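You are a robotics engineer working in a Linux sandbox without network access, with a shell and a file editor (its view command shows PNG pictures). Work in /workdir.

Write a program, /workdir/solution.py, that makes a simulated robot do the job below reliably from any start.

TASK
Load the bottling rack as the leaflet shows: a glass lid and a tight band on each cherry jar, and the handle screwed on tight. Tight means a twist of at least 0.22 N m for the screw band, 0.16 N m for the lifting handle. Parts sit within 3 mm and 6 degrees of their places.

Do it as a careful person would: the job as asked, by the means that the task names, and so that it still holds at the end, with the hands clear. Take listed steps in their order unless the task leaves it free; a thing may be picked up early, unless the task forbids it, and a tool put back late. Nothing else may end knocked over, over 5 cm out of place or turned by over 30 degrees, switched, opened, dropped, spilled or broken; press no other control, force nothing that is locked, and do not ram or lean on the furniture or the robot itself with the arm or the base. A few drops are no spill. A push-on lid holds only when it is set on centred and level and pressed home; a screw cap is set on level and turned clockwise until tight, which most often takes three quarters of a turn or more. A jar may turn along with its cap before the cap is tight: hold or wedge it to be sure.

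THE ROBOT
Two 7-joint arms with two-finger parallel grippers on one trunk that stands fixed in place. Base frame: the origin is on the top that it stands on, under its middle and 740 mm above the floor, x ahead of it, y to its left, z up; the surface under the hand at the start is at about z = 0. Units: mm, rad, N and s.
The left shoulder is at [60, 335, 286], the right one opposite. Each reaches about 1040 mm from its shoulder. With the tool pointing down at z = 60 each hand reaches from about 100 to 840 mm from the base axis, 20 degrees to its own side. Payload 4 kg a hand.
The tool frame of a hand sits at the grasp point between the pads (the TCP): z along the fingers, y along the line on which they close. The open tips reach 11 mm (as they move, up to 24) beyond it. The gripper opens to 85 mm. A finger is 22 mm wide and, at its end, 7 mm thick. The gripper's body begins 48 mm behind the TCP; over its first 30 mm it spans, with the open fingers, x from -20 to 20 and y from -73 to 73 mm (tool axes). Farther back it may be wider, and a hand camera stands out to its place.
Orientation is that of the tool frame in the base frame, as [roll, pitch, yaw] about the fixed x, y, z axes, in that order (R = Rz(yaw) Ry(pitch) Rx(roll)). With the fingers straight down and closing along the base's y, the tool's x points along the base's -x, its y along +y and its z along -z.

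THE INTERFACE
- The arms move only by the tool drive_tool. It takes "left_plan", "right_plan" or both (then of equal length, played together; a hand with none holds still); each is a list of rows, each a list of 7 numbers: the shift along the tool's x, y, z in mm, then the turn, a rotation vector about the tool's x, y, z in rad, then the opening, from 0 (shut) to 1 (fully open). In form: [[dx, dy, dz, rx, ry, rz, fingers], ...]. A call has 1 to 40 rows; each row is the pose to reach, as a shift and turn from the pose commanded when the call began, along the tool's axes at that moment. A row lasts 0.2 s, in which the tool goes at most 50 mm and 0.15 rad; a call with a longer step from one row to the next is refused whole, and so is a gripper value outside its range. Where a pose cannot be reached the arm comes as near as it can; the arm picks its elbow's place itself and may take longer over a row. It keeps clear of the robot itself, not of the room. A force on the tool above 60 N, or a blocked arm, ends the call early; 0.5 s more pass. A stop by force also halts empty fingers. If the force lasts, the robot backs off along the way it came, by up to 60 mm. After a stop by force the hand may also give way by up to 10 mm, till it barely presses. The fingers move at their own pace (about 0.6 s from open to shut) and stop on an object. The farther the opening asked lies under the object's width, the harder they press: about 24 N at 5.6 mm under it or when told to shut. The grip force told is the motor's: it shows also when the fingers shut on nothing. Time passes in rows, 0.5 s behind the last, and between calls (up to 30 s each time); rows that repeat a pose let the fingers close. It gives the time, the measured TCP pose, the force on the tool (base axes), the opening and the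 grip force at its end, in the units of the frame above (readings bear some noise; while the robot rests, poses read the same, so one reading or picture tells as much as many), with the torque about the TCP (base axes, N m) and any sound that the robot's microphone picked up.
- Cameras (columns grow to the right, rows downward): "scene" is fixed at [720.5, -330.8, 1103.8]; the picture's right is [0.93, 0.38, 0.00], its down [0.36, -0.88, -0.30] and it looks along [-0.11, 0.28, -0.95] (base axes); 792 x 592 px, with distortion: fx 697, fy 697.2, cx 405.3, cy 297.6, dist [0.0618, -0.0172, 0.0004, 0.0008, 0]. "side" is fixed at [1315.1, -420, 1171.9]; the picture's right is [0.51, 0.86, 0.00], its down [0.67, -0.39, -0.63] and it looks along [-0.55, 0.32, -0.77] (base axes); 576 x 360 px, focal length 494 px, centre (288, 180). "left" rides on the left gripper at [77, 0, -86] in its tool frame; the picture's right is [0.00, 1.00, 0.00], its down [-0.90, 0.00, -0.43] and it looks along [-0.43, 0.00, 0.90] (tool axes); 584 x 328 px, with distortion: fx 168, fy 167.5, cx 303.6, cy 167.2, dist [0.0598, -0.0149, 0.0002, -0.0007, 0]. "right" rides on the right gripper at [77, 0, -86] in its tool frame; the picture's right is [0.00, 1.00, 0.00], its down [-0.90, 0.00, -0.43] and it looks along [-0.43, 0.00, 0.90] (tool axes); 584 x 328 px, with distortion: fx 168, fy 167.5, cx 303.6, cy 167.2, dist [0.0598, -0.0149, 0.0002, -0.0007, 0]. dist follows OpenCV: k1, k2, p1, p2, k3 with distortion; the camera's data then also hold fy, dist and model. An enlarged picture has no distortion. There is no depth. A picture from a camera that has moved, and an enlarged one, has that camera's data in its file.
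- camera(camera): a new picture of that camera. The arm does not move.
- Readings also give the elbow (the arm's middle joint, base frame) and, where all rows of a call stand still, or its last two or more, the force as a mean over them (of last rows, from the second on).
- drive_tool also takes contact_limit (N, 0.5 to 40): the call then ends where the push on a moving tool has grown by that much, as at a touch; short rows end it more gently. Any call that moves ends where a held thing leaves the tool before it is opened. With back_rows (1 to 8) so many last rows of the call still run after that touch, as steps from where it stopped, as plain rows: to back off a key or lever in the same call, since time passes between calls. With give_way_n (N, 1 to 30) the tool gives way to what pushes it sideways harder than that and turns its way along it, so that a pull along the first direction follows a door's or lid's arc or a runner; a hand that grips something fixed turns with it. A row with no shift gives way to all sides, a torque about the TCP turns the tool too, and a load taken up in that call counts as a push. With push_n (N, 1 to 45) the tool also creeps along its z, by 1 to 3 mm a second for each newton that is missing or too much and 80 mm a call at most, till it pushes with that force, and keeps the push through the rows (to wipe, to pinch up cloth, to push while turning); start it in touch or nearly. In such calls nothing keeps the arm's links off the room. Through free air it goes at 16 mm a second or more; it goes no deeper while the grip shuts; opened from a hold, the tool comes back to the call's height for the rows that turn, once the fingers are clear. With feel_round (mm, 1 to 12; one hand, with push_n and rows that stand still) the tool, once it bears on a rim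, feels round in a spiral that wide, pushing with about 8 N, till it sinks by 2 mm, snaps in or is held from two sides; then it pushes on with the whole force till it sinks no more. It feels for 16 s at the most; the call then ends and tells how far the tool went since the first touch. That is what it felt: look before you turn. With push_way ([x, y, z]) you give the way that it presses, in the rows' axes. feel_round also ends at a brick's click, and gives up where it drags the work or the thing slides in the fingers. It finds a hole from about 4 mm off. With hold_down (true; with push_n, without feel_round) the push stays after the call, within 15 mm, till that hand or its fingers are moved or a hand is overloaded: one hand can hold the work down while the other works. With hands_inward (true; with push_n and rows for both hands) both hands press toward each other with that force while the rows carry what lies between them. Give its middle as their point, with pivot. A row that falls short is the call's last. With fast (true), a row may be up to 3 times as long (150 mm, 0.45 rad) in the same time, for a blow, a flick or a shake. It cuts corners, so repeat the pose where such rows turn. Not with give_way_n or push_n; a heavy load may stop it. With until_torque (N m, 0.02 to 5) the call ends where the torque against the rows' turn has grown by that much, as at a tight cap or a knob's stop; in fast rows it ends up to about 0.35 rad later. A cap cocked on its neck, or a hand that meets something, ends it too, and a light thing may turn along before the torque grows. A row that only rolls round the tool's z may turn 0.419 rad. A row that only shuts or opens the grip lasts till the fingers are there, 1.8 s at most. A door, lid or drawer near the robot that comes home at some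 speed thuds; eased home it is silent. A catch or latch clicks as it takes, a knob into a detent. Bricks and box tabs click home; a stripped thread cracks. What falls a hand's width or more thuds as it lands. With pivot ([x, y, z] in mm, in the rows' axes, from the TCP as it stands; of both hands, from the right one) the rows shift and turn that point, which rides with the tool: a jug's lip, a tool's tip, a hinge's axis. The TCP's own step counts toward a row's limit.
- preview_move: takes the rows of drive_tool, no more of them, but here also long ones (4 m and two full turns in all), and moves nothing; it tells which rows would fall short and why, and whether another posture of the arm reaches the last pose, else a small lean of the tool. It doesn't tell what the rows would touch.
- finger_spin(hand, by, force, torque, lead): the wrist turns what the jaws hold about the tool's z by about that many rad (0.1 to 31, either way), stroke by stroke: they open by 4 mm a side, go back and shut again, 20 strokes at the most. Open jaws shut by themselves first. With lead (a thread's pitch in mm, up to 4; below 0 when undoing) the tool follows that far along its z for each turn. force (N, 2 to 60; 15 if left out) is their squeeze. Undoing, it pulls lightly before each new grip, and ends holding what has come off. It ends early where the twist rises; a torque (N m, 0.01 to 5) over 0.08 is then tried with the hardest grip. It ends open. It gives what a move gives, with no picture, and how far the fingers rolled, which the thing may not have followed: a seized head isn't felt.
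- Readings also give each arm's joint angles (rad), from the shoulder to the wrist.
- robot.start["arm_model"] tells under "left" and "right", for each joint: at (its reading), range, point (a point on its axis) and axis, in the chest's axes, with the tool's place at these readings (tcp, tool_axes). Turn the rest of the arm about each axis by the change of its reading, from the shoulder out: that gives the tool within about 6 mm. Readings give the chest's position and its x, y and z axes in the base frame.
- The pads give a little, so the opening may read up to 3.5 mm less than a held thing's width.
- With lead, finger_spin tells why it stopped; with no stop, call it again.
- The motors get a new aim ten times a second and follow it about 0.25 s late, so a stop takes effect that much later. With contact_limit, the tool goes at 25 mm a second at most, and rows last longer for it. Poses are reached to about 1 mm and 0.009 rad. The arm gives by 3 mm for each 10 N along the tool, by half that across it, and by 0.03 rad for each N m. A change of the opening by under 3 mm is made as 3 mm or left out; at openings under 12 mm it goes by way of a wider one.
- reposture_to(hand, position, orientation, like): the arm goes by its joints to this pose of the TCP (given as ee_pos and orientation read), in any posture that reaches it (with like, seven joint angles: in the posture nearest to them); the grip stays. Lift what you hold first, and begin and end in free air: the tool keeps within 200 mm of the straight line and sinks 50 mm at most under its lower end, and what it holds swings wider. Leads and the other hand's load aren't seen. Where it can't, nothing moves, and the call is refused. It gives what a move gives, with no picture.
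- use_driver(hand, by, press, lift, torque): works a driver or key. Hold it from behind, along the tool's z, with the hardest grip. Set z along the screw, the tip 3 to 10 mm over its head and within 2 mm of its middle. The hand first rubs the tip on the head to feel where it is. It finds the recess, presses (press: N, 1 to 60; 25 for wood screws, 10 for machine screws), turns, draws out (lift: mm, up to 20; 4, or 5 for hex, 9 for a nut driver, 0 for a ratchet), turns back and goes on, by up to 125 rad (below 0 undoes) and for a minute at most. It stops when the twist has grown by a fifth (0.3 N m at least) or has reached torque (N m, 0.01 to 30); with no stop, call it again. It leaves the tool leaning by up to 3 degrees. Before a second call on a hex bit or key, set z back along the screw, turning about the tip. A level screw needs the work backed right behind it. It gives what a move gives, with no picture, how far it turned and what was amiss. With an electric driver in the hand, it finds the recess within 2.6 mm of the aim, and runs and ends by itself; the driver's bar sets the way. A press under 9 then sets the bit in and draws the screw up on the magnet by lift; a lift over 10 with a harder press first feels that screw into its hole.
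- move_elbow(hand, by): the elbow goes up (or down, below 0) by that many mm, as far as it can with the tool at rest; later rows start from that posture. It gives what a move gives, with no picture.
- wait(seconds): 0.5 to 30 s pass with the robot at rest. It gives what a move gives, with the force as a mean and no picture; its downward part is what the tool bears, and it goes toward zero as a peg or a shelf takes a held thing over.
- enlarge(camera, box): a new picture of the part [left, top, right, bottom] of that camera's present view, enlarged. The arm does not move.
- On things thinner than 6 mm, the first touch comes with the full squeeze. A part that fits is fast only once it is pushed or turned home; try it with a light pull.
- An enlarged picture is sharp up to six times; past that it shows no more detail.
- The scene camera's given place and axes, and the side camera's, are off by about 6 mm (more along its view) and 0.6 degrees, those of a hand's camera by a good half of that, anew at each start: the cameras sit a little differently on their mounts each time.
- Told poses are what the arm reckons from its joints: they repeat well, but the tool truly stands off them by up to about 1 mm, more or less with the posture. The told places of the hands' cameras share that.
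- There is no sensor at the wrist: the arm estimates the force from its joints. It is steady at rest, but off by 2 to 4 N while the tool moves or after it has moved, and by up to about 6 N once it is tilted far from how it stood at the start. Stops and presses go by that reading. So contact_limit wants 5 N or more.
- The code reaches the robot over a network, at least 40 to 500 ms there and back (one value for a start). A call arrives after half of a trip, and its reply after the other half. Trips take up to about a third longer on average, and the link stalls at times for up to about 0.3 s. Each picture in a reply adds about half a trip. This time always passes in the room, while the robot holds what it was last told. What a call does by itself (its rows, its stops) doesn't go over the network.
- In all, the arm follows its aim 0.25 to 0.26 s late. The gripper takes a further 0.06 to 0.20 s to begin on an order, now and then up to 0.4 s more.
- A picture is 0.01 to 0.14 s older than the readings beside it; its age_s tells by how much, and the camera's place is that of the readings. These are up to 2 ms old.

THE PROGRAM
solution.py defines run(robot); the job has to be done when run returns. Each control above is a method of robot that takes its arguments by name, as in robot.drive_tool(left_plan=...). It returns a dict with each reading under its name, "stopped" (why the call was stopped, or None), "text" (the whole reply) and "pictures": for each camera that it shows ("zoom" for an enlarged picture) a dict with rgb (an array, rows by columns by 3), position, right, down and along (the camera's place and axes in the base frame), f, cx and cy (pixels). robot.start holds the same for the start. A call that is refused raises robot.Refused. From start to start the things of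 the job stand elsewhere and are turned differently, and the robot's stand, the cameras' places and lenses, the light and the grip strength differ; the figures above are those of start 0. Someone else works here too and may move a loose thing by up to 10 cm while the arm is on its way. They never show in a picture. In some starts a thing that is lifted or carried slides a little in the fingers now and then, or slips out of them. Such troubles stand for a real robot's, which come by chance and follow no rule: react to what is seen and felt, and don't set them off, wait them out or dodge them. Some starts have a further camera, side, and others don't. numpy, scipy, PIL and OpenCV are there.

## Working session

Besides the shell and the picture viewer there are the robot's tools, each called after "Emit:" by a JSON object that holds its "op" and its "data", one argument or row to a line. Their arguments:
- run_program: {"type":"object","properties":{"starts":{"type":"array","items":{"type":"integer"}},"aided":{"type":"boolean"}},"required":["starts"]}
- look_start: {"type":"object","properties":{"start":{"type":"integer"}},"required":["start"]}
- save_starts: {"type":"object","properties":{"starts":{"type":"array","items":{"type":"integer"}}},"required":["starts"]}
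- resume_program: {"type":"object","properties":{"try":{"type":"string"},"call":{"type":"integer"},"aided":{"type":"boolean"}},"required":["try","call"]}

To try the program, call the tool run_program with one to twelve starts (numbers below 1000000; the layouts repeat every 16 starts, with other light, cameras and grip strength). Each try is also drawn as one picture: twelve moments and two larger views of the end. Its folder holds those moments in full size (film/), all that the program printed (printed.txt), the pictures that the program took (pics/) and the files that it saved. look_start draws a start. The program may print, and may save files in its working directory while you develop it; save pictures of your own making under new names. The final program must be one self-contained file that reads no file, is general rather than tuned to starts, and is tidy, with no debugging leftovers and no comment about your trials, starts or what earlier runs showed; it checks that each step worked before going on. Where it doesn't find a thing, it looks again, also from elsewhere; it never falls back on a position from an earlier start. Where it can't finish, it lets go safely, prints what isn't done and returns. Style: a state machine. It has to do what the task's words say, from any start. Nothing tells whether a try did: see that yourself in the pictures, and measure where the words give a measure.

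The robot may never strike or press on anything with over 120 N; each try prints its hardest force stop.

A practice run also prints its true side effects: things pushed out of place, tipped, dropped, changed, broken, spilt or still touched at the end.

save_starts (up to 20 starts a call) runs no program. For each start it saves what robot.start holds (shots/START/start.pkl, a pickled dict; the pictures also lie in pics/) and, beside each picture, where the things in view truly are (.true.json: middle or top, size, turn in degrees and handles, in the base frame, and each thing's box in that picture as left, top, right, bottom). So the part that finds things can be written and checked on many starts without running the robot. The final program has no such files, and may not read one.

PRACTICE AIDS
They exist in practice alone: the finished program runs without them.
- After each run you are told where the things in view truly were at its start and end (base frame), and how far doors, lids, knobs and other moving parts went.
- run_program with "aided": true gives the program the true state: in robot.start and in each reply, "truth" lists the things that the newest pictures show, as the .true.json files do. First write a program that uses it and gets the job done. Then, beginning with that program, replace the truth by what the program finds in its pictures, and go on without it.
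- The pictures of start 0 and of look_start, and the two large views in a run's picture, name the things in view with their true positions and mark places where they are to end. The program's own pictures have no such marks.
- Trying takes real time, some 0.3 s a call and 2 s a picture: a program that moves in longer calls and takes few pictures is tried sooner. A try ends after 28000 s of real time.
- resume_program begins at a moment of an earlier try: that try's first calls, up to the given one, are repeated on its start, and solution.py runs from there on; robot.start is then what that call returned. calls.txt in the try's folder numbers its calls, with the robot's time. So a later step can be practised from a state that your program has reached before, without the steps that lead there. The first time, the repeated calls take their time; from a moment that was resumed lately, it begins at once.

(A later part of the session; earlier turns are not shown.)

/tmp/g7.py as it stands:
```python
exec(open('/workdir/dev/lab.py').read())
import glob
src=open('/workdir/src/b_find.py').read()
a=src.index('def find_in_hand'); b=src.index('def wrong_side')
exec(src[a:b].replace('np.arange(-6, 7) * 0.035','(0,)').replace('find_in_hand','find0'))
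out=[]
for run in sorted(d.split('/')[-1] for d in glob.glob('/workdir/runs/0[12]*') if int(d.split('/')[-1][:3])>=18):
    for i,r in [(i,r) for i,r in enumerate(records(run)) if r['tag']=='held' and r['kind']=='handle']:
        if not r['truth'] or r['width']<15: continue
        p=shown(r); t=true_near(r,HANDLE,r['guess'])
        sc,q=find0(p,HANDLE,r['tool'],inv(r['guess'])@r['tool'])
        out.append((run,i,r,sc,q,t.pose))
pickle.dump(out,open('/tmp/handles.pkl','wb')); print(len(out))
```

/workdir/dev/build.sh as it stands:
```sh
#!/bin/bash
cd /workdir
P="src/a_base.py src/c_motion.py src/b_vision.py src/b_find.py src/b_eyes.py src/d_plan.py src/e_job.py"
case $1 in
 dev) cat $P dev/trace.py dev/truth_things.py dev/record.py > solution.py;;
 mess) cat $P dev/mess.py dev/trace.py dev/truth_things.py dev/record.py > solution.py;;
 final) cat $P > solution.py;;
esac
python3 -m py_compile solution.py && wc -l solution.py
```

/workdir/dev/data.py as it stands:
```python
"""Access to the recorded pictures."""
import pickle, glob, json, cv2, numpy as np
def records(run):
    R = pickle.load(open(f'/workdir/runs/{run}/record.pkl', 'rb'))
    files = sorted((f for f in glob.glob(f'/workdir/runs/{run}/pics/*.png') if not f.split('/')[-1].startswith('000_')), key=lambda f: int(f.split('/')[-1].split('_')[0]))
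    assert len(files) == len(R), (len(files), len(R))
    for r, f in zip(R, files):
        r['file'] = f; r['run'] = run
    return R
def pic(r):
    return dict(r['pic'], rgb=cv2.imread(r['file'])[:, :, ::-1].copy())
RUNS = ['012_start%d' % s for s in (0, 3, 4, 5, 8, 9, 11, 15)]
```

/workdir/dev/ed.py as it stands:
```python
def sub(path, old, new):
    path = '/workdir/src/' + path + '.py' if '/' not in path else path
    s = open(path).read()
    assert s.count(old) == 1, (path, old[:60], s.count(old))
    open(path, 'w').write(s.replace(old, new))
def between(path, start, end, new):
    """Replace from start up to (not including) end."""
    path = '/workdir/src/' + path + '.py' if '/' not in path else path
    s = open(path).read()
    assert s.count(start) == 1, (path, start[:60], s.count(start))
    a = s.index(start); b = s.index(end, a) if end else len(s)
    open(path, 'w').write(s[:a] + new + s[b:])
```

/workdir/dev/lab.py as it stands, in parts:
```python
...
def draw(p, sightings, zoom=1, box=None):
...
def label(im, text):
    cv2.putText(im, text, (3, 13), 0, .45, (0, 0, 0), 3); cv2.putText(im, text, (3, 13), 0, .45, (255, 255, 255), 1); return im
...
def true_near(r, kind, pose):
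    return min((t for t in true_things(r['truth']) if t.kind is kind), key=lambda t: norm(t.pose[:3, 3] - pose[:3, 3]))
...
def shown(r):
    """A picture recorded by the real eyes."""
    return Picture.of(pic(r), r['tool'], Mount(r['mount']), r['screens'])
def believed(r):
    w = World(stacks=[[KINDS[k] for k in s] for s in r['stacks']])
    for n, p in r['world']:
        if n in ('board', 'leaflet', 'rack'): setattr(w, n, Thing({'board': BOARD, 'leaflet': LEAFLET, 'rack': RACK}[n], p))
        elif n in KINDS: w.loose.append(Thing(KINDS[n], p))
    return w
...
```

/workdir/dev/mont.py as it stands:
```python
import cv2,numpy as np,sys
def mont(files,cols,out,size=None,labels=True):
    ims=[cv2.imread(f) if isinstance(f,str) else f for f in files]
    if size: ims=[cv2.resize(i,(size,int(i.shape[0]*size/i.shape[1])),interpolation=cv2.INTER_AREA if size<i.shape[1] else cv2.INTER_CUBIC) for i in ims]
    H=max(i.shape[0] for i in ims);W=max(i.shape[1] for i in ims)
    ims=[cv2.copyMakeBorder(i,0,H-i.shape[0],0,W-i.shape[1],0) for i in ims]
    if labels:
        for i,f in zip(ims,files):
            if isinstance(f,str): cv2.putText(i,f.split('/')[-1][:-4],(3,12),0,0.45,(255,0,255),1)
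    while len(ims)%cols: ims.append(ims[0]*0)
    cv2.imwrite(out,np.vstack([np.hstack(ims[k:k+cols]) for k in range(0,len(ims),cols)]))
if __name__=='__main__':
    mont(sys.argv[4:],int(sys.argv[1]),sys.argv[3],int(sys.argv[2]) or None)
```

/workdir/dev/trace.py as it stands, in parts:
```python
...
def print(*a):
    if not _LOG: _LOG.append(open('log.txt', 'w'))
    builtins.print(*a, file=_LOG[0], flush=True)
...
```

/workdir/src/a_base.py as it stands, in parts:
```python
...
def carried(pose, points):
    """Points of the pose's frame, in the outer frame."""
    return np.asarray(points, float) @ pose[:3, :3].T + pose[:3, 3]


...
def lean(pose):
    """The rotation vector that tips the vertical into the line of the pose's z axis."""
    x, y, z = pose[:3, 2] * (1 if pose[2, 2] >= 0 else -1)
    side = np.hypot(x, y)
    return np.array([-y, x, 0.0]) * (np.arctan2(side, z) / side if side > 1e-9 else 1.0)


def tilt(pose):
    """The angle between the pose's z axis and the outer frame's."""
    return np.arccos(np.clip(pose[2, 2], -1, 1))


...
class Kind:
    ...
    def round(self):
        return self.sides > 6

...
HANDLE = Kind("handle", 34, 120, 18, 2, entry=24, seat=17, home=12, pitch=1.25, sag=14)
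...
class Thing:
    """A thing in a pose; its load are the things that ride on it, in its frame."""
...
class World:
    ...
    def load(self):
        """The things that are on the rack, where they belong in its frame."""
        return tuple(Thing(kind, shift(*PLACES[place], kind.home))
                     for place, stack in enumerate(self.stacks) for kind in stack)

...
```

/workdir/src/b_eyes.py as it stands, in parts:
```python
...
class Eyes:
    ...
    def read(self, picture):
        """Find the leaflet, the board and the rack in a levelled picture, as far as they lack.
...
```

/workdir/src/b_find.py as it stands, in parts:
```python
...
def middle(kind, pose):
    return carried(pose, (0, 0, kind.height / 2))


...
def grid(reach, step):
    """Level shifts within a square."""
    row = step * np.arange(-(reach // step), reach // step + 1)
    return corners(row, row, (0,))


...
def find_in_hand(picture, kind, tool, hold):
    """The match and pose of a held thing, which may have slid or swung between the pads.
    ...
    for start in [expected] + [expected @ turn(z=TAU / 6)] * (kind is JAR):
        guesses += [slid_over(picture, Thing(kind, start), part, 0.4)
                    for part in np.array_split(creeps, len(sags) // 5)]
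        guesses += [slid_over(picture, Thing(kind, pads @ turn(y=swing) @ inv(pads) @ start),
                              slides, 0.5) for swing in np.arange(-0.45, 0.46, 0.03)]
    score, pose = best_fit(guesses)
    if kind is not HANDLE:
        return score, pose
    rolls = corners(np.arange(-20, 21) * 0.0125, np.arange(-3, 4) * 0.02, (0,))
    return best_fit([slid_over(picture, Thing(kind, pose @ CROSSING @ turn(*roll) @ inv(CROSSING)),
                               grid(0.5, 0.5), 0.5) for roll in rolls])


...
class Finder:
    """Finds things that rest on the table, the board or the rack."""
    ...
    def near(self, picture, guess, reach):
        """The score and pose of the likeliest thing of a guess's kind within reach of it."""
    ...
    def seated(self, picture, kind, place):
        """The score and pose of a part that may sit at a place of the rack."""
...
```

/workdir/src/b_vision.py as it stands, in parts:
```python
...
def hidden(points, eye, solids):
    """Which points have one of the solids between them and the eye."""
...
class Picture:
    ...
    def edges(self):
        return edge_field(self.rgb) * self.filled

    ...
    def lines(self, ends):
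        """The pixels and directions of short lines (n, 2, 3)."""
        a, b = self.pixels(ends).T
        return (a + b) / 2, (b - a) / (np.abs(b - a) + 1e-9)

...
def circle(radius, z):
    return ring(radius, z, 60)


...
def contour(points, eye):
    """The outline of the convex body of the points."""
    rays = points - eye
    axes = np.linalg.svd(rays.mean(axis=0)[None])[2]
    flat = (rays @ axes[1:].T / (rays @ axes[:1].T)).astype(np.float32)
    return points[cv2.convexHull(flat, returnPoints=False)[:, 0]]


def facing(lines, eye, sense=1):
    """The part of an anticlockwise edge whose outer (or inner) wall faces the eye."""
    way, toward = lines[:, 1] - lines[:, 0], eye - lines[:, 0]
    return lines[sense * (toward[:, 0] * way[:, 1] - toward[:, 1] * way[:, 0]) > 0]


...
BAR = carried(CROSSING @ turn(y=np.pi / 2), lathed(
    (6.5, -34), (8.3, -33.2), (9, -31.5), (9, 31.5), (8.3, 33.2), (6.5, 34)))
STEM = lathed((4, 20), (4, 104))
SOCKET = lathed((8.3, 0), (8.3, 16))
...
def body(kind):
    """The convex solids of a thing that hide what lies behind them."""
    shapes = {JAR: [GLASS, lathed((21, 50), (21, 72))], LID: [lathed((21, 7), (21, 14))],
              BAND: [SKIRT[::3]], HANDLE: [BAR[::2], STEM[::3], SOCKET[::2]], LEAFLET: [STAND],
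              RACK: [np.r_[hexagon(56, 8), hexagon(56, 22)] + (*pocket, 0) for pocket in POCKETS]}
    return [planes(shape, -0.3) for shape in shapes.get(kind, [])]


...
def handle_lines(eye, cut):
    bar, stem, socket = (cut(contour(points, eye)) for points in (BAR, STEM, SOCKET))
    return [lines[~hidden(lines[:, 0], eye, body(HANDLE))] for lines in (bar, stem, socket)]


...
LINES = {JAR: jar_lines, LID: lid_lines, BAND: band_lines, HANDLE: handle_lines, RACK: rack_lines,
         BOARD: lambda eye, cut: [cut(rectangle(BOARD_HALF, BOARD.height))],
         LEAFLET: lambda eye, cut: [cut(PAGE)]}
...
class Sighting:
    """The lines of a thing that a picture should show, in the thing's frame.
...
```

View /workdir/runs/024_start67/film.png

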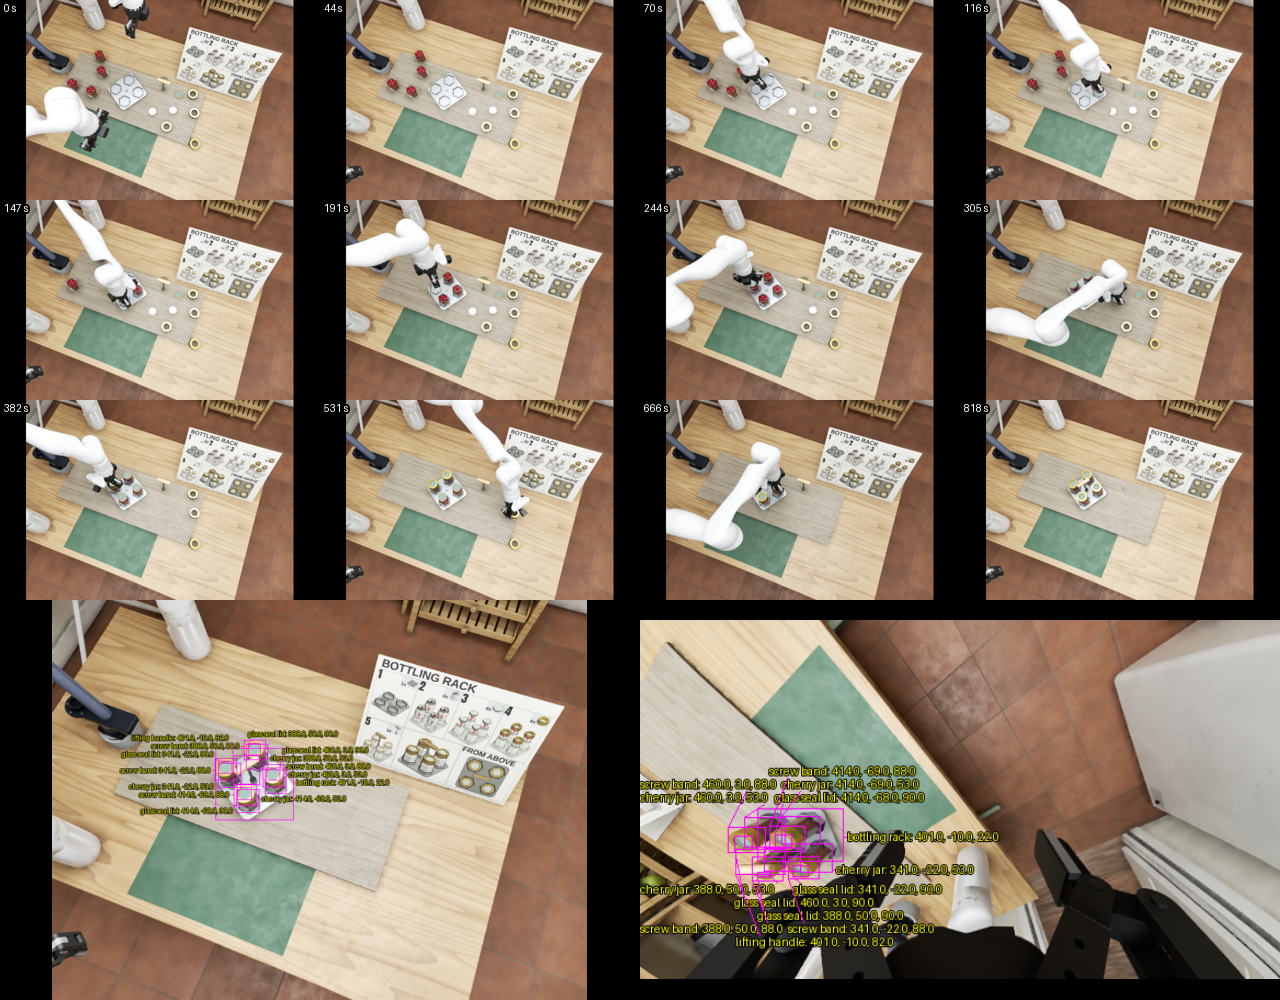

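```bash
cd /workdir; sed -n 248,290p runs/024_start84/log.txt | cut -c1-200; sed -n 205,230p runs/024_start92/log.txt | cut -c1-200
```

```text
[866 +2 cpu 0.1] let_go z 166.1 w 64.0 F [2. 0. 1.] Tz -0.02 q [ 1.   0.6  0.8  1.6 -0.5  1.1  0. ]
[868 +0 cpu 0.1] choose right handle at [579.  73.  10.] tilt 0 -> 4 [429. -44.  27.] pitch 0 cost 0.9
    ~ look #110 handle 1.00 moved 1.2 tilt 0 err [-0.4  0.3 -0. ] tilt 0/0 yaw 0.3
[868 +4 cpu 0.2] approach z 198.1 w 30.1 F [0. 1. 2.] Tz -0.13 q [ 0.9  1.   0.7  0.7 -0.6  1.6 -0.4]
    ~ look #111 handle 1.13 moved 0.8 tilt 0 err [-0.2  0.1  0.2] tilt 0/0 yaw 0.3
[872 +8 cpu 0.2] grasp z 132.6 w 17.6 F [1. 1. 1.] Tz -0.16 q [ 0.9  1.   0.7  0.9 -0.6  1.4 -0.4]
[880 +6 cpu 0.0] carry z 179.1 w 17.9 F [2. 0. 1.] Tz -0.11 q [ 1.2  0.6  0.8  1.7 -0.5  1.1 -0.2]
    ~ held #112 0.39 slid [ -1.2  -3.6 -10. ] 2 err [-2.9 -0.  -1.2] tilt 2/2 yaw 0.3
    ~ seat #113 ['1.18'] jar [0. 0.] err [-0.6 -0.1  0. ] tilt 0/0 yaw 0.0
    ~ proud 5.6
the handle stands +6 mm from its seat
    ~ held #114 0.47 slid [-2.8 -1.7  0.4] 2 err [-2.   0.2 -1.1] tilt 2/0 yaw 0.8
    ~ seat #115 ['1.09'] jar [ 0. -0.] err [-0.6  0.2  0. ] tilt 0/0 yaw 0.1
    ~ proud 5.5
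the handle stands +6 mm from its seat
    ~ held #116 0.41 slid [-5.5 -5.9  0.9] 4 err [-2.5  0.1 -0.9] tilt 4/3 yaw 0.5
    ~ seat #117 ['1.08'] jar [0. 0.] err [-0.2 -0.1  0. ] tilt 0/0 yaw 0.1
    ~ held #118 0.48 slid [ 3.8 -0.2  1.1] 2 err [-0.4 -0.1 -0.3] tilt 2/2 yaw -0.3
    ~ seat #119 ['1.09'] jar [0. 0.] err [-0.4 -0.2  0. ] tilt 0/0 yaw 0.1
    ~ proud -0.0
[886 +30 cpu 3.3] set_in z 157.2 w 17.6 F [-1.  0.  0.] Tz -0.17 q [ 1.1  0.5  0.7  1.8 -0.5  0.9 -0.2]
[916 +109 cpu 0.5] screw z 144.2 w 17.6 F [2. 0. 1.] Tz -0.06 q [ 0.3  0.6 -0.6  1.7  0.4  1.  -0.3]
    | drive_tool stopped: stopped in row 12 (right hand): the torque grew by the amount asked; the commanded pose is now the measured one
[1026 +5 cpu 0.0] tighten z 144.1 w 17.9 F [ 2. -0.  3.] Tz 0.51 q [ 0.4  0.6 -0.4  1.7  0.2  0.9 -0.9]
    ~ placed #120 True 1.28 err [-0.8  0.4  0.1] tilt 0/0 yaw 0.1
[1031 +3 cpu 0.2] let_go z 205.8 w 30.4 F [ 0.  1. -1.] Tz -0.11 q [ 0.4  0.5 -0.4  1.6  0.2  1.1 -0.9]
[1034 +0 cpu 0.0] choose 
The rack is loaded.
[1034 +6 cpu 0.0] finish 
    ~ look #113 band 1.48 moved 0.5 tilt 0 err [-0.3  0.6 -0. ] tilt 0/0 yaw 0.0
[710 +3 cpu 0.3] let_go z 99.2 w 64.0 F [ 1.  1. -0.] Tz -0.23 q [ 0.6  0.9  0.5  1.3 -0.5  0.9  0.2]
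[713 +0 cpu 0.1] choose right band at [ 671. -112.   10.] tilt 0 -> 0 [474.  -1.  86.] pitch 0 cost 0.0
    ~ look #114 band 1.28 moved 0.2 tilt 0 err [-0.2  0.6 -0. ] tilt 0/0 yaw 0.0
[713 +3 cpu 0.2] approach z 96.3 w 64.0 F [-0.  2.  0.] Tz -0.19 q [ 0.5  1.   0.5  0.9 -0.5  1.3  0.1]
    ~ look #115 band 1.49 moved 1.3 tilt 0 err [-1.   0.3 -0.9] tilt 0/0 yaw 0.0
[716 +6 cpu 0.1] grasp z 35.8 w 50.4 F [-0. -1.  0.] Tz -0.00 q [ 0.6  1.1  0.5  1.  -0.5  1.2  0.1]
    | drive_tool stopped: stopped in row 2 (right hand): the held thing left the tool; the commanded pose is now the measured one
[722 +2 cpu 0.0] carry z 59.0 w 20.8 F [ 0.  1. -0.] Tz -0.16 q [ 0.6  1.1  0.5  1.  -0.5  1.2  0.1]
carry: the right arm was stopped: stopped in row 2 (right hand): the held thing left the tool; the commanded pose is now the measured one
[724 +5 cpu 0.0] recover 
    ~ survey #116 stacks [2, 3, 3, 2, 0] loose b15 h rack [430.1 -43.4  11. ] -0 board [430.  -23.3]
[728 +9 cpu 17.7] survey 
    ~ examine #125 band at [ 674. -109.   20.]: ['1.33'] err [-0.6  0.6 -0.2] tilt 1/0 yaw 0.0 missing 0
    ~ end #127 stacks [2, 3, 3, 2, 0] loose b15 h b rack [430.1 -43.4  11. ] -0 board [430.  -23.3]
[738 +46 cpu 22.7] search 
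[784 +0 cpu 0.1] choose right band at [ 674. -109.   10.] tilt 1 -> 0 [473.  -0.  87.] pitch 0 cost 0.1
    ~ look #127 band 1.75 moved 1.2 tilt 0 err [-0.4  0.2 -1.4] tilt 0/0 yaw 0.0
[784 +9 cpu 0.2] approach z 97.1 w 64.3 F [ 0.  1. -2.] Tz -0.16 q [ 0.2  1.  -0.5  0.9  0.4  1.2  0.8]
    ~ look #128 band 1.63 moved 0.7 tilt 0 err [-0.8 -0.3 -1. ] tilt 0/0 yaw 0.0
[792 +7 cpu 0.1] grasp z 36.1 w 50.9 F [-0.  1. -0.] Tz -0.04 q [ 0.2  1.1 -0.5  0.9  0.5  1.2  0.8]
[799 +5 cpu 0.0] carry z 137.4 w 50.9 F [-0.  1. -0.] Tz -0.07 q [ 0.4  0.7 -0.5  1.4  0.4  1.1  0.3]
    ~ held #129 0.67 slid [-0.2  0.5  0.4] 1 err [-0.4 -0.7 -0.4] tilt 1/0 yaw 0.0
    ~ seat #130 ['0.93', '0.53'] jar [ 0.1 -0.3] err [-0.1  0.3  1.2] tilt 0/0 yaw -0.1
    ~ proud -1.7
[804 +5 cpu 0.4] set_in z 111.8 w 50.9 F [-0.  0.  2.] Tz -0.14 q [ 0.4  0.8 -0.5  1.5  0.4  1.   0.3]
```

```bash
cd /workdir; cat > /tmp/g6.py <<'E'
exec(open('/workdir/dev/lab.py').read())
ims=[]
for run in ('024_start84','024_start48','024_start67'):
    for i,r in [(i,r) for i,r in enumerate(records(run)) if r['tag']=='held' and r['kind']=='handle']:
        p=shown(r); t=true_near(r,HANDLE,r['guess']); t0=time.time()
        sc,q=find_in_hand(p,HANDLE,r['tool'],inv(r['guess'])@r['tool'])
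        raw=[x for x in r['truth'] if x['name']=='lifting handle']
        e=middle(HANDLE,q)-middle(HANDLE,t.pose)
        print(run,i,'%.2f'%sc,'mid err (tool axes)',(r['tool'][:3,:3].T@e).round(1),'tilt %.1f/%.1f'%(np.degrees(tilt(q)),np.degrees(tilt(t.pose))),'rel tool',np.degrees(r['tool'][:3,:3].T@lean(q)).round(1),'w',r['width'],'bar in tool',carried(inv(r['tool'])@q,(0,0,111)).round(1),raw[0]['centre'],flush=True)
        ims.append(label(draw(p,[Sighting(p,Thing(HANDLE,q))],3)[200:984,650:1100],f'{run} {i}'))
cv2.imwrite('/tmp/m.png',np.hstack(ims[:4]))
E
OMP_NUM_THREADS=1 python3 /tmp/g6.py
```

```text
024_start84 112 0.39 mid err (tool axes) [-2.9 -0.   1.3] tilt 1.8/2.0 rel tool [-1.7 -0.4  0. ] w 17.9 bar in tool [-0.7  0.2 21.4] [431.0, -46.0, 108.0]
024_start84 114 0.47 mid err (tool axes) [-2.  -0.2  1.1] tilt 1.7/0.0 rel tool [-1.1 -1.3  0. ] w 17.9 bar in tool [-0.6  0.1 21. ] [429.0, -45.0, 105.0]
024_start84 116 0.41 mid err (tool axes) [-2.5 -0.1  0.8] tilt 4.1/3.0 rel tool [-3.  -2.8  0. ] w 17.6 bar in tool [-0.7  0.1 20.3] [429.0, -47.0, 105.0]
024_start84 118 0.48 mid err (tool axes) [-0.4  0.1  0.2] tilt 1.9/2.0 rel tool [ 0.1  1.9 -0.2] w 17.6 bar in tool [-0.3  0.2 19.3] [432.0, -44.0, 104.0]
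024_start48 105 0.43 mid err (tool axes) [-1.7 -0.5  1.1] tilt 3.7/4.0 rel tool [-3.2 -2.   0. ] w 17.7 bar in tool [-0.2 -0.3 11.5] [429.0, -46.0, 119.0]
024_start48 107 0.49 mid err (tool axes) [-0.1  0.7  0.6] tilt 1.6/0.0 rel tool [-0.6  1.5 -0.1] w 17.7 bar in tool [ 0.3 -0.2 10.6] [431.0, -44.0, 104.0]
024_start67 128 0.44 mid err (tool axes) [ 1.  -0.3 -0.8] tilt 0.2/0.0 rel tool [ 0.1  0.2 -0. ] w 17.5 bar in tool [-0.3 -0.2 11. ] [400.0, -10.0, 116.0]
024_start67 130 0.45 mid err (tool axes) [ 0.6 -0.3 -0.4] tilt 0.4/0.0 rel tool [ 0.2  0.3 -0. ] w 17.5 bar in tool [-0.3 -0.2 10.9] [400.0, -10.0, 103.0]
```

View /tmp/m.png

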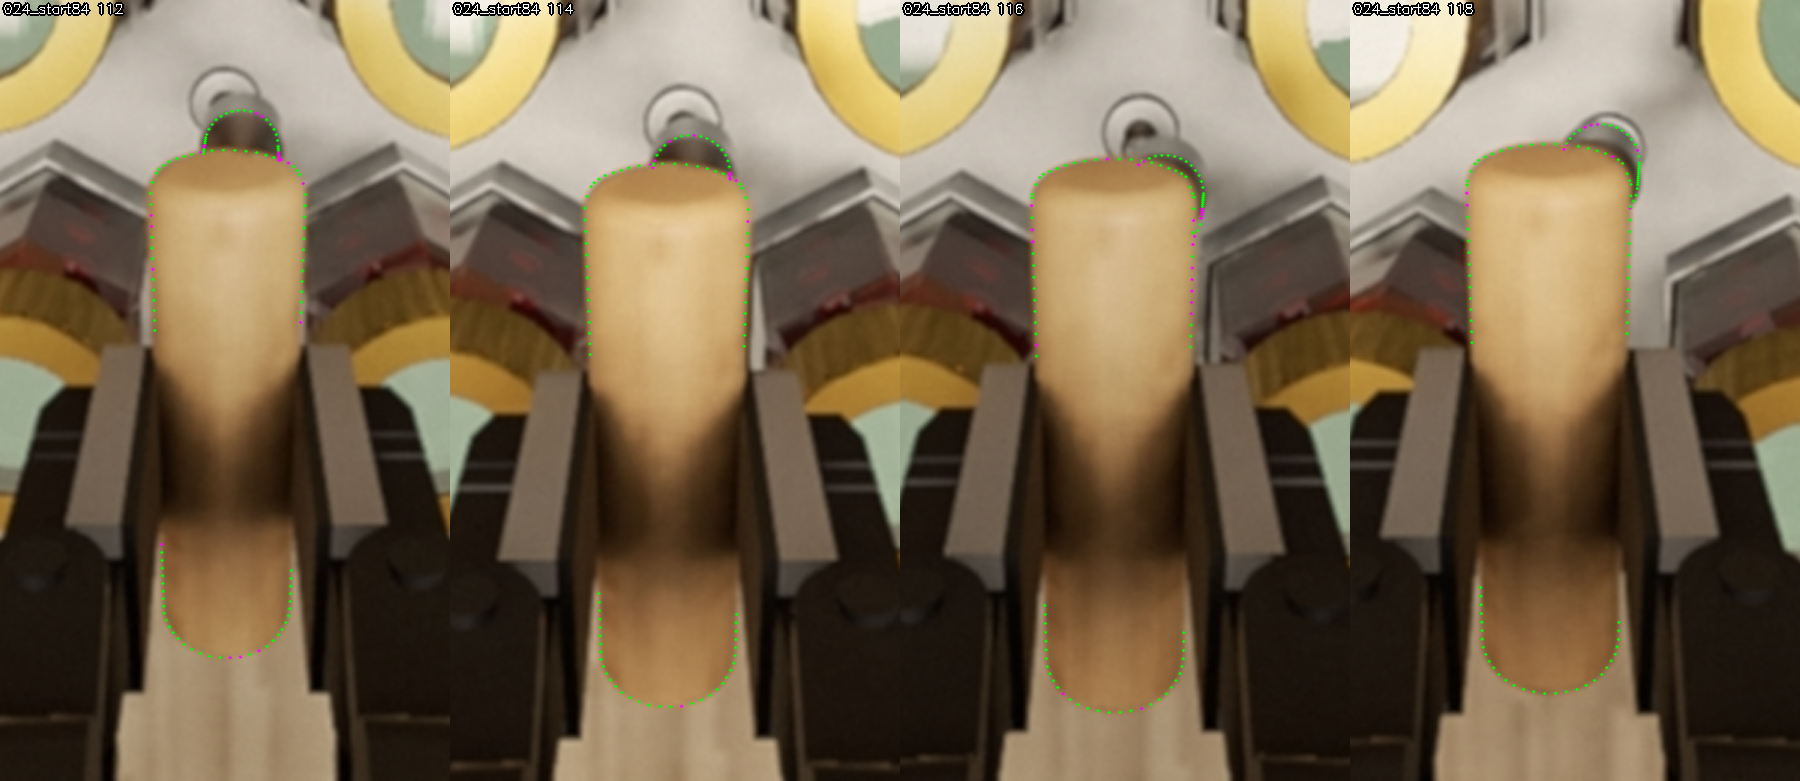

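```bash
cd /workdir; OMP_NUM_THREADS=1 python3 /tmp/g7.py; cat > /tmp/g11.py <<'E'
exec(open('/workdir/dev/lab.py').read())
out=pickle.load(open('/tmp/handles.pkl','rb'))
def variant(rim):
    def f(eye, cut):
        parts = [cut(contour(points, eye)) for points in (BAR, STEM, SOCKET)]
        if rim: parts.append(facing(cut(circle(*rim)), eye))
        return [lines[~hidden(lines[:, 0], eye, body(HANDLE))] for lines in parts]
    LINES[HANDLE]=f
for rim in [(None,(8.3,16),(8.3,17)),((8.3,15),(8.3,18),(7.8,16))][int(sys.argv[1])]:
    variant(rim); E=[];S=[]
    for run,i,r,sc0,q0,t in out:
        if run[9:] in ('67',) and i in (141,165): continue
        p=shown(r)
        sc,q=find_in_hand(p,HANDLE,r['tool'],inv(r['guess'])@r['tool'])
        e=r['tool'][:3,:3].T@(middle(HANDLE,q)-middle(HANDLE,t)); E.append(e); S.append(sc)
        if norm(e[:2])>1.7: print('  ',rim,run,i,e.round(1))
    E=np.array(E); print(rim,'score %.3f min %.2f'%(np.mean(S),min(S)),'mean',E.mean(0).round(2),'sd',E.std(0).round(2),flush=True)
E
(OMP_NUM_THREADS=1 python3 /tmp/g11.py 0 > /tmp/o0 & OMP_NUM_THREADS=1 python3 /tmp/g11.py 1 > /tmp/o1; wait); cat /tmp/o0 /tmp/o1
```

```text
94
   None 019_start33 112 [ 1.9 -0.1 -0.3]
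   None 019_start33 114 [ 1.9 -0.4 -0.7]
   None 021_start61 140 [1.2 1.6 0. ]
   None 021_start61 142 [ 1.2  1.4 -0.1]
   None 024_start48 105 [-1.7 -0.5  1.1]
   None 024_start84 112 [-2.9 -0.   1.3]
   None 024_start84 114 [-2.  -0.2  1.1]
   None 024_start84 116 [-2.5 -0.1  0.8]
None score 0.454 min 0.37 mean [ 0.1  -0.11 -0.15] sd [0.77 0.57 0.49]
   (8.3, 16) 019_start33 112 [ 2.1 -0.1 -0.4]
   (8.3, 16) 019_start33 114 [ 2.2 -0.4 -0.9]
   (8.3, 16) 021_start52 135 [ 1.3 -1.3  0.1]
   (8.3, 16) 021_start61 140 [ 1.4  1.6 -0.1]
   (8.3, 16) 021_start61 142 [ 1.6  1.4 -0.3]
   (8.3, 16) 022_start63 109 [ 1.5 -0.9 -0.7]
   (8.3, 16) 023_start64 106 [1.7 0.2 0.2]
   (8.3, 16) 023_start67 139 [-2.6 -0.2  0.8]
   (8.3, 16) 023_start67 159 [ 3.2  6.1 -0.1]
   (8.3, 16) 023_start67 161 [-3.   0.2  1.2]
   (8.3, 16) 023_start67 163 [ 2.9  7.5 -2.8]
   (8.3, 16) 024_start84 116 [-2.5 -0.1  0.8]
(8.3, 16) score 0.463 min 0.34 mean [ 0.56  0.09 -0.37] sd [0.91 1.14 0.56]
   (8.3, 17) 019_start33 112 [ 2.3 -0.1 -0.4]
   (8.3, 17) 019_start33 114 [ 2.2 -0.4 -0.8]
   (8.3, 17) 020_start46 150 [ 1.7  0.3 -0.8]
   (8.3, 17) 021_start50 106 [ 1.9  0.2 -1.3]
   (8.3, 17) 021_start52 135 [ 1.6 -1.3 -0. ]
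   (8.3, 17) 021_start61 140 [ 1.3  1.6 -0. ]
   (8.3, 17) 021_start61 142 [ 1.9  1.4 -0.5]
   (8.3, 17) 022_start63 109 [ 1.9 -0.8 -1. ]
   (8.3, 17) 022_start63 111 [ 1.7 -0.2 -0.4]
   (8.3, 17) 023_start64 106 [1.9 0.2 0.1]
   (8.3, 17) 023_start65 104 [ 1.8 -0.5 -0.5]
   (8.3, 17) 023_start67 139 [-8.7  2.9  4.2]
   (8.3, 17) 023_start67 159 [ 2.9  6.3 -1.9]
   (8.3, 17) 023_start67 163 [ 2.9  7.5 -2.8]
   (8.3, 17) 024_start67 128 [ 1.8 -0.3 -1.3]
   (8.3, 17) 024_start84 114 [-2.1 -0.2  1.2]
   (8.3, 17) 024_start84 116 [-2.5 -0.1  0.8]
(8.3, 17) score 0.453 min 0.33 mean [ 0.6   0.12 -0.41] sd [1.31 1.19 0.76]
   (8.3, 15) 019_start33 112 [ 2.  -0.1 -0.4]
   (8.3, 15) 019_start33 114 [ 2.1 -0.4 -0.8]
   (8.3, 15) 021_start52 135 [ 1.2 -1.3  0.2]
   (8.3, 15) 021_start61 140 [ 1.3  1.6 -0.1]
   (8.3, 15) 021_start61 142 [ 1.4  1.4 -0.2]
   (8.3, 15) 023_start67 159 [ 4.1  6.3 -3. ]
   (8.3, 15) 023_start67 163 [ 2.8  7.5 -2.8]
   (8.3, 15) 024_start84 116 [-2.5 -0.1  0.8]
(8.3, 15) score 0.475 min 0.36 mean [ 0.47  0.09 -0.35] sd [0.79 1.16 0.6 ]
   (8.3, 18) 019_start33 112 [ 2.3 -0.2 -0.5]
   (8.3, 18) 019_start33 114 [ 2.  -0.4 -0.7]
   (8.3, 18) 020_start46 150 [ 2.   0.3 -1. ]
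   (8.3, 18) 021_start52 135 [ 1.8 -1.3 -0.1]
   (8.3, 18) 021_start61 140 [ 1.3  1.6 -0. ]
   (8.3, 18) 021_start61 142 [ 2.3  1.4 -0.5]
   (8.3, 18) 022_start54 103 [ 1.6 -1.1 -0.1]
   (8.3, 18) 022_start63 109 [ 2.1 -0.8 -1.1]
   (8.3, 18) 022_start63 111 [ 1.7 -0.2 -0.4]
   (8.3, 18) 023_start64 106 [1.9 0.2 0.1]
   (8.3, 18) 023_start65 104 [ 1.9 -0.5 -0.5]
   (8.3, 18) 023_start67 163 [ 2.9  7.5 -2.8]
   (8.3, 18) 024_start48 105 [-1.7 -0.5  1.1]
   (8.3, 18) 024_start67 128 [ 2.  -0.3 -1.4]
   (8.3, 18) 024_start84 114 [-2.  -0.2  1.1]
   (8.3, 18) 024_start84 116 [-2.5 -0.1  0.8]
   (8.3, 18) 024_start88 105 [ 2.1  0.3 -0.5]
(8.3, 18) score 0.445 min 0.36 mean [ 0.65 -0.   -0.43] sd [0.93 0.97 0.59]
   (7.8, 16) 019_start33 112 [ 2.5 -0.2 -0.5]
   (7.8, 16) 019_start33 114 [ 2.  -0.4 -0.7]
   (7.8, 16) 020_start46 150 [ 2.   0.3 -1. ]
   (7.8, 16) 021_start52 135 [ 1.7 -1.3 -0.1]
   (7.8, 16) 021_start61 140 [ 1.3  1.5 -0. ]
   (7.8, 16) 021_start61 142 [ 1.3  1.4 -0.2]
   (7.8, 16) 022_start54 103 [ 1.2 -1.3  0.2]
   (7.8, 16) 022_start63 109 [ 2.  -0.8 -1.1]
   (7.8, 16) 022_start63 111 [ 1.9 -0.2 -0.5]
   (7.8, 16) 023_start64 106 [1.7 0.2 0.1]
   (7.8, 16) 023_start65 104 [ 1.8 -0.6 -0.4]
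   (7.8, 16) 023_start67 139 [-2.6 -0.2  0.7]
   (7.8, 16) 023_start67 159 [ 2.9  6.3 -1.9]
   (7.8, 16) 023_start67 163 [ 5.5  7.6 -0.6]
   (7.8, 16) 024_start67 128 [ 1.9 -0.2 -1.3]
   (7.8, 16) 024_start84 114 [-2.  -0.2  1.1]
   (7.8, 16) 024_start84 116 [-2.5 -0.1  0.8]
   (7.8, 16) 024_start88 105 [ 2.1  0.3 -0.5]
(7.8, 16) score 0.441 min 0.33 mean [ 0.64  0.07 -0.38] sd [1.06 1.17 0.57]
```

```bash
cd /workdir; sed -i 's/\[(None,(8.3,16),(8.3,17)),((8.3,15),(8.3,18),(7.8,16))\]/[((8.3,14),(8.3,13)),((8.7,15),(8.7,14))]/; s/norm(e\[:2\])>1.7/norm(e[:2])>2.2/' /tmp/g11.py; (OMP_NUM_THREADS=1 python3 /tmp/g11.py 0 > /tmp/o0 & OMP_NUM_THREADS=1 python3 /tmp/g11.py 1 > /tmp/o1; wait); cat /tmp/o0 /tmp/o1; grep -n "CROSSING" src/*.py
```

```text
   (8.3, 14) 023_start67 159 [ 4.1  6.3 -3. ]
   (8.3, 14) 023_start67 163 [ 2.8  7.5 -2.7]
   (8.3, 14) 024_start84 116 [-2.5 -0.1  0.8]
(8.3, 14) score 0.482 min 0.35 mean [ 0.36  0.09 -0.3 ] sd [0.79 1.16 0.57]
   (8.3, 13) 023_start67 159 [ 3.4  5.7 -2.5]
   (8.3, 13) 023_start67 163 [ 1.9  7.5 -2.2]
   (8.3, 13) 024_start84 116 [-2.5 -0.1  0.8]
(8.3, 13) score 0.482 min 0.35 mean [ 0.23  0.08 -0.24] sd [0.73 1.13 0.54]
   (8.7, 15) 023_start67 159 [ 4.1  6.3 -3. ]
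   (8.7, 15) 023_start67 163 [ 2.8  7.5 -2.7]
   (8.7, 15) 024_start84 116 [-2.5 -0.1  0.8]
(8.7, 15) score 0.485 min 0.35 mean [ 0.3   0.09 -0.28] sd [0.78 1.16 0.59]
   (8.7, 14) 023_start67 159 [ 3.4  5.7 -2.5]
   (8.7, 14) 024_start84 116 [-2.5 -0.1  0.8]
(8.7, 14) score 0.483 min 0.35 mean [ 0.14 -0.   -0.2 ] sd [0.7  0.82 0.53]
src/b_find.py:150:    return best_fit([slid_over(picture, Thing(kind, pose @ CROSSING @ turn(*roll) @ inv(CROSSING)),
src/b_vision.py:260:CROSSING = shift(z=111)     # where the handle's stem meets its bar
src/b_vision.py:261:BAR = carried(CROSSING @ turn(y=np.pi / 2), lathed(
```

```bash
cd /workdir; cat > /tmp/e.py <<'E'
exec(open('dev/ed.py').read())
sub('b_vision','''    bar, stem, socket = (cut(contour(points, eye)) for points in (BAR, STEM, SOCKET))
    return [lines[~hidden(lines[:, 0], eye, body(HANDLE))] for lines in (bar, stem, socket)]
''','''    edges = [cut(contour(points, eye)) for points in (BAR, STEM, SOCKET)]
    edges.append(facing(cut(circle(8.6, 14)), eye))
    return [lines[~hidden(lines[:, 0], eye, body(HANDLE))] for lines in edges]
''')
sub('b_find','''np.arange(-3, 4) * 0.02, (0,))''','''np.arange(-6, 7) * 0.02, (0,))''')
sub('b_find','''                               grid(0.5, 0.5), 0.5) for roll in rolls])''','''                               slides / 2.5, 0.5) for roll in rolls])''')
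E
python3 /tmp/e.py; cat > /tmp/g12.py <<'E'
exec(open('/workdir/dev/lab.py').read())
out=pickle.load(open('/tmp/handles.pkl','rb'))
E=[];S=[];t0=time.time()
for run,i,r,sc0,q0,t in out[int(sys.argv[1])::2]:
    p=shown(r)
    sc,q=find_in_hand(p,HANDLE,r['tool'],inv(r['guess'])@r['tool'])
    e=r['tool'][:3,:3].T@(middle(HANDLE,q)-middle(HANDLE,t)); E.append(e); S.append(sc)
    if norm(e[:2])>1.8: print('  ',run,i,e.round(1),'%.2f'%sc)
E=np.array(E); print('score %.3f min %.2f'%(np.mean(S),min(S)),'mean',E.mean(0).round(2),'sd',E.std(0).round(2),'%.1fs'%((time.time()-t0)/len(S)),flush=True)
E
(OMP_NUM_THREADS=1 python3 /tmp/g12.py 0 > /tmp/o0 & OMP_NUM_THREADS=1 python3 /tmp/g12.py 1 > /tmp/o1; wait); cat /tmp/o0 /tmp/o1
```

```text
   019_start33 112 [ 1.8 -0.1 -0.3] 0.44
   021_start61 142 [ 1.2  1.5 -0.1] 0.51
score 0.482 min 0.42 mean [ 0.16 -0.12 -0.15] sd [0.55 0.49 0.4 ] 1.7s
   019_start33 114 [ 1.9 -0.4 -0.7] 0.51
   021_start61 140 [0.9 1.7 0.3] 0.50
score 0.489 min 0.41 mean [ 0.11 -0.03 -0.19] sd [0.55 0.63 0.47] 1.7s
```

```bash
cd /workdir; cat dev/g3.py; cat > /tmp/g13.py <<'E'
exec(open('/workdir/dev/lab.py').read())
import glob
new=LINES[HANDLE]
def old(eye,cut): return new(eye,cut)[:3]
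D={}
for run in sorted(d.split('/')[-1] for d in glob.glob('/workdir/runs/02[2-4]*'))[int(sys.argv[1])::2]:
    R=records(run)
    for i,r in enumerate(R):
        if r.get('kind')!='handle' or r['tag'] not in ('look','placed') or not r['truth']: continue
        w=believed(r); f=Finder(w); p=shown(r); res=[]
        for L in (old,new):
            LINES[HANDLE]=L
            if r['tag']=='look': s,q=f.near(p,Thing(HANDLE,r['guess']),r['reach'])
            else: s,q=f.seated(p,HANDLE,r['place'])
            t=true_near(r,HANDLE,q); res+=[s,norm(middle(HANDLE,q)-middle(HANDLE,t.pose))]
        D.setdefault(r['tag'],[]).append(res)
        if res[3]>res[1]+1 or res[2]<res[0]-.08: print(run,i,r['tag'],np.round(res,2))
for k,v in D.items(): print(k,len(v),np.mean(v,0).round(2),np.min(v,0).round(2),np.max(v,0).round(2))
E
(OMP_NUM_THREADS=1 python3 /tmp/g13.py 0 > /tmp/o0 & OMP_NUM_THREADS=1 python3 /tmp/g13.py 1 > /tmp/o1; wait); cat /tmp/o0 /tmp/o1
```

```text
"""First survey on recorded overviews."""
exec(open('/workdir/dev/lab.py').read())
import glob
runs=sorted(d.split('/')[-1] for d in glob.glob('/workdir/runs/0*') if int(d.split('/')[-1][:3])>=int(sys.argv[3] if sys.argv[3:] else 18))[int(sys.argv[1])::int(sys.argv[2])]
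for run in runs:
    R=records(run); p,r=next(overviews(run)); w=believed(R[9]); w.loose=[]
    if not w.rack: print(run,'no rack'); continue
    T=start_truth(run); off=(w.rack.pose-[t for t in T if t.kind is RACK][0].pose)[:2,3]
    F=Finder(w); p=p.behind([w.leaflet] if w.leaflet else []); log={}; s0=F.sightings
    def sightings(pic,kind,**k): log[kind]=s0(pic,kind,**k); return log[kind]
    F.sightings=sightings; F.add_parts(p); out=''
    for kind in PARTS:
        tr=[t for t in T if t.kind is kind]; d=lambda q,t: norm((middle(kind,q)-middle(kind,t.pose))[:2]-off)
        good=[max([s for s,q in log[kind] if d(q,t)<14]+[0]) for t in tr]; bad=max([s for s,q in log[kind] if min(d(q,t) for t in tr)>25]+[0])
        out+=' %s %.2f/%.2f%s'%(kind.name[0],min(good),bad,'!' if min(good)<SURE[kind] or bad>min(good) else ' ')
    print(run[1:3],run[9:].ljust(3),out,len(w.loose),flush=True)
023_start67 166 look [ 0.19 51.74  0.19 73.42]
look 36 [1.11 6.35 1.12 6.8 ] [0.09 0.25 0.1  0.25] [  1.39 131.66   1.41 125.79]
placed 13 [1.36 0.84 1.36 0.84] [1.22 0.27 1.22 0.27] [1.5  1.21 1.5  1.21]
look 30 [1.17 0.67 1.18 0.69] [0.93 0.09 0.93 0.07] [1.38 2.23 1.4  2.23]
placed 15 [1.29 0.8  1.29 0.8 ] [1.16 0.27 1.16 0.27] [1.38 1.7  1.38 1.7 ]
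```

```bash
cd /workdir; dev/build.sh mess
```

```text
2682 solution.py
```

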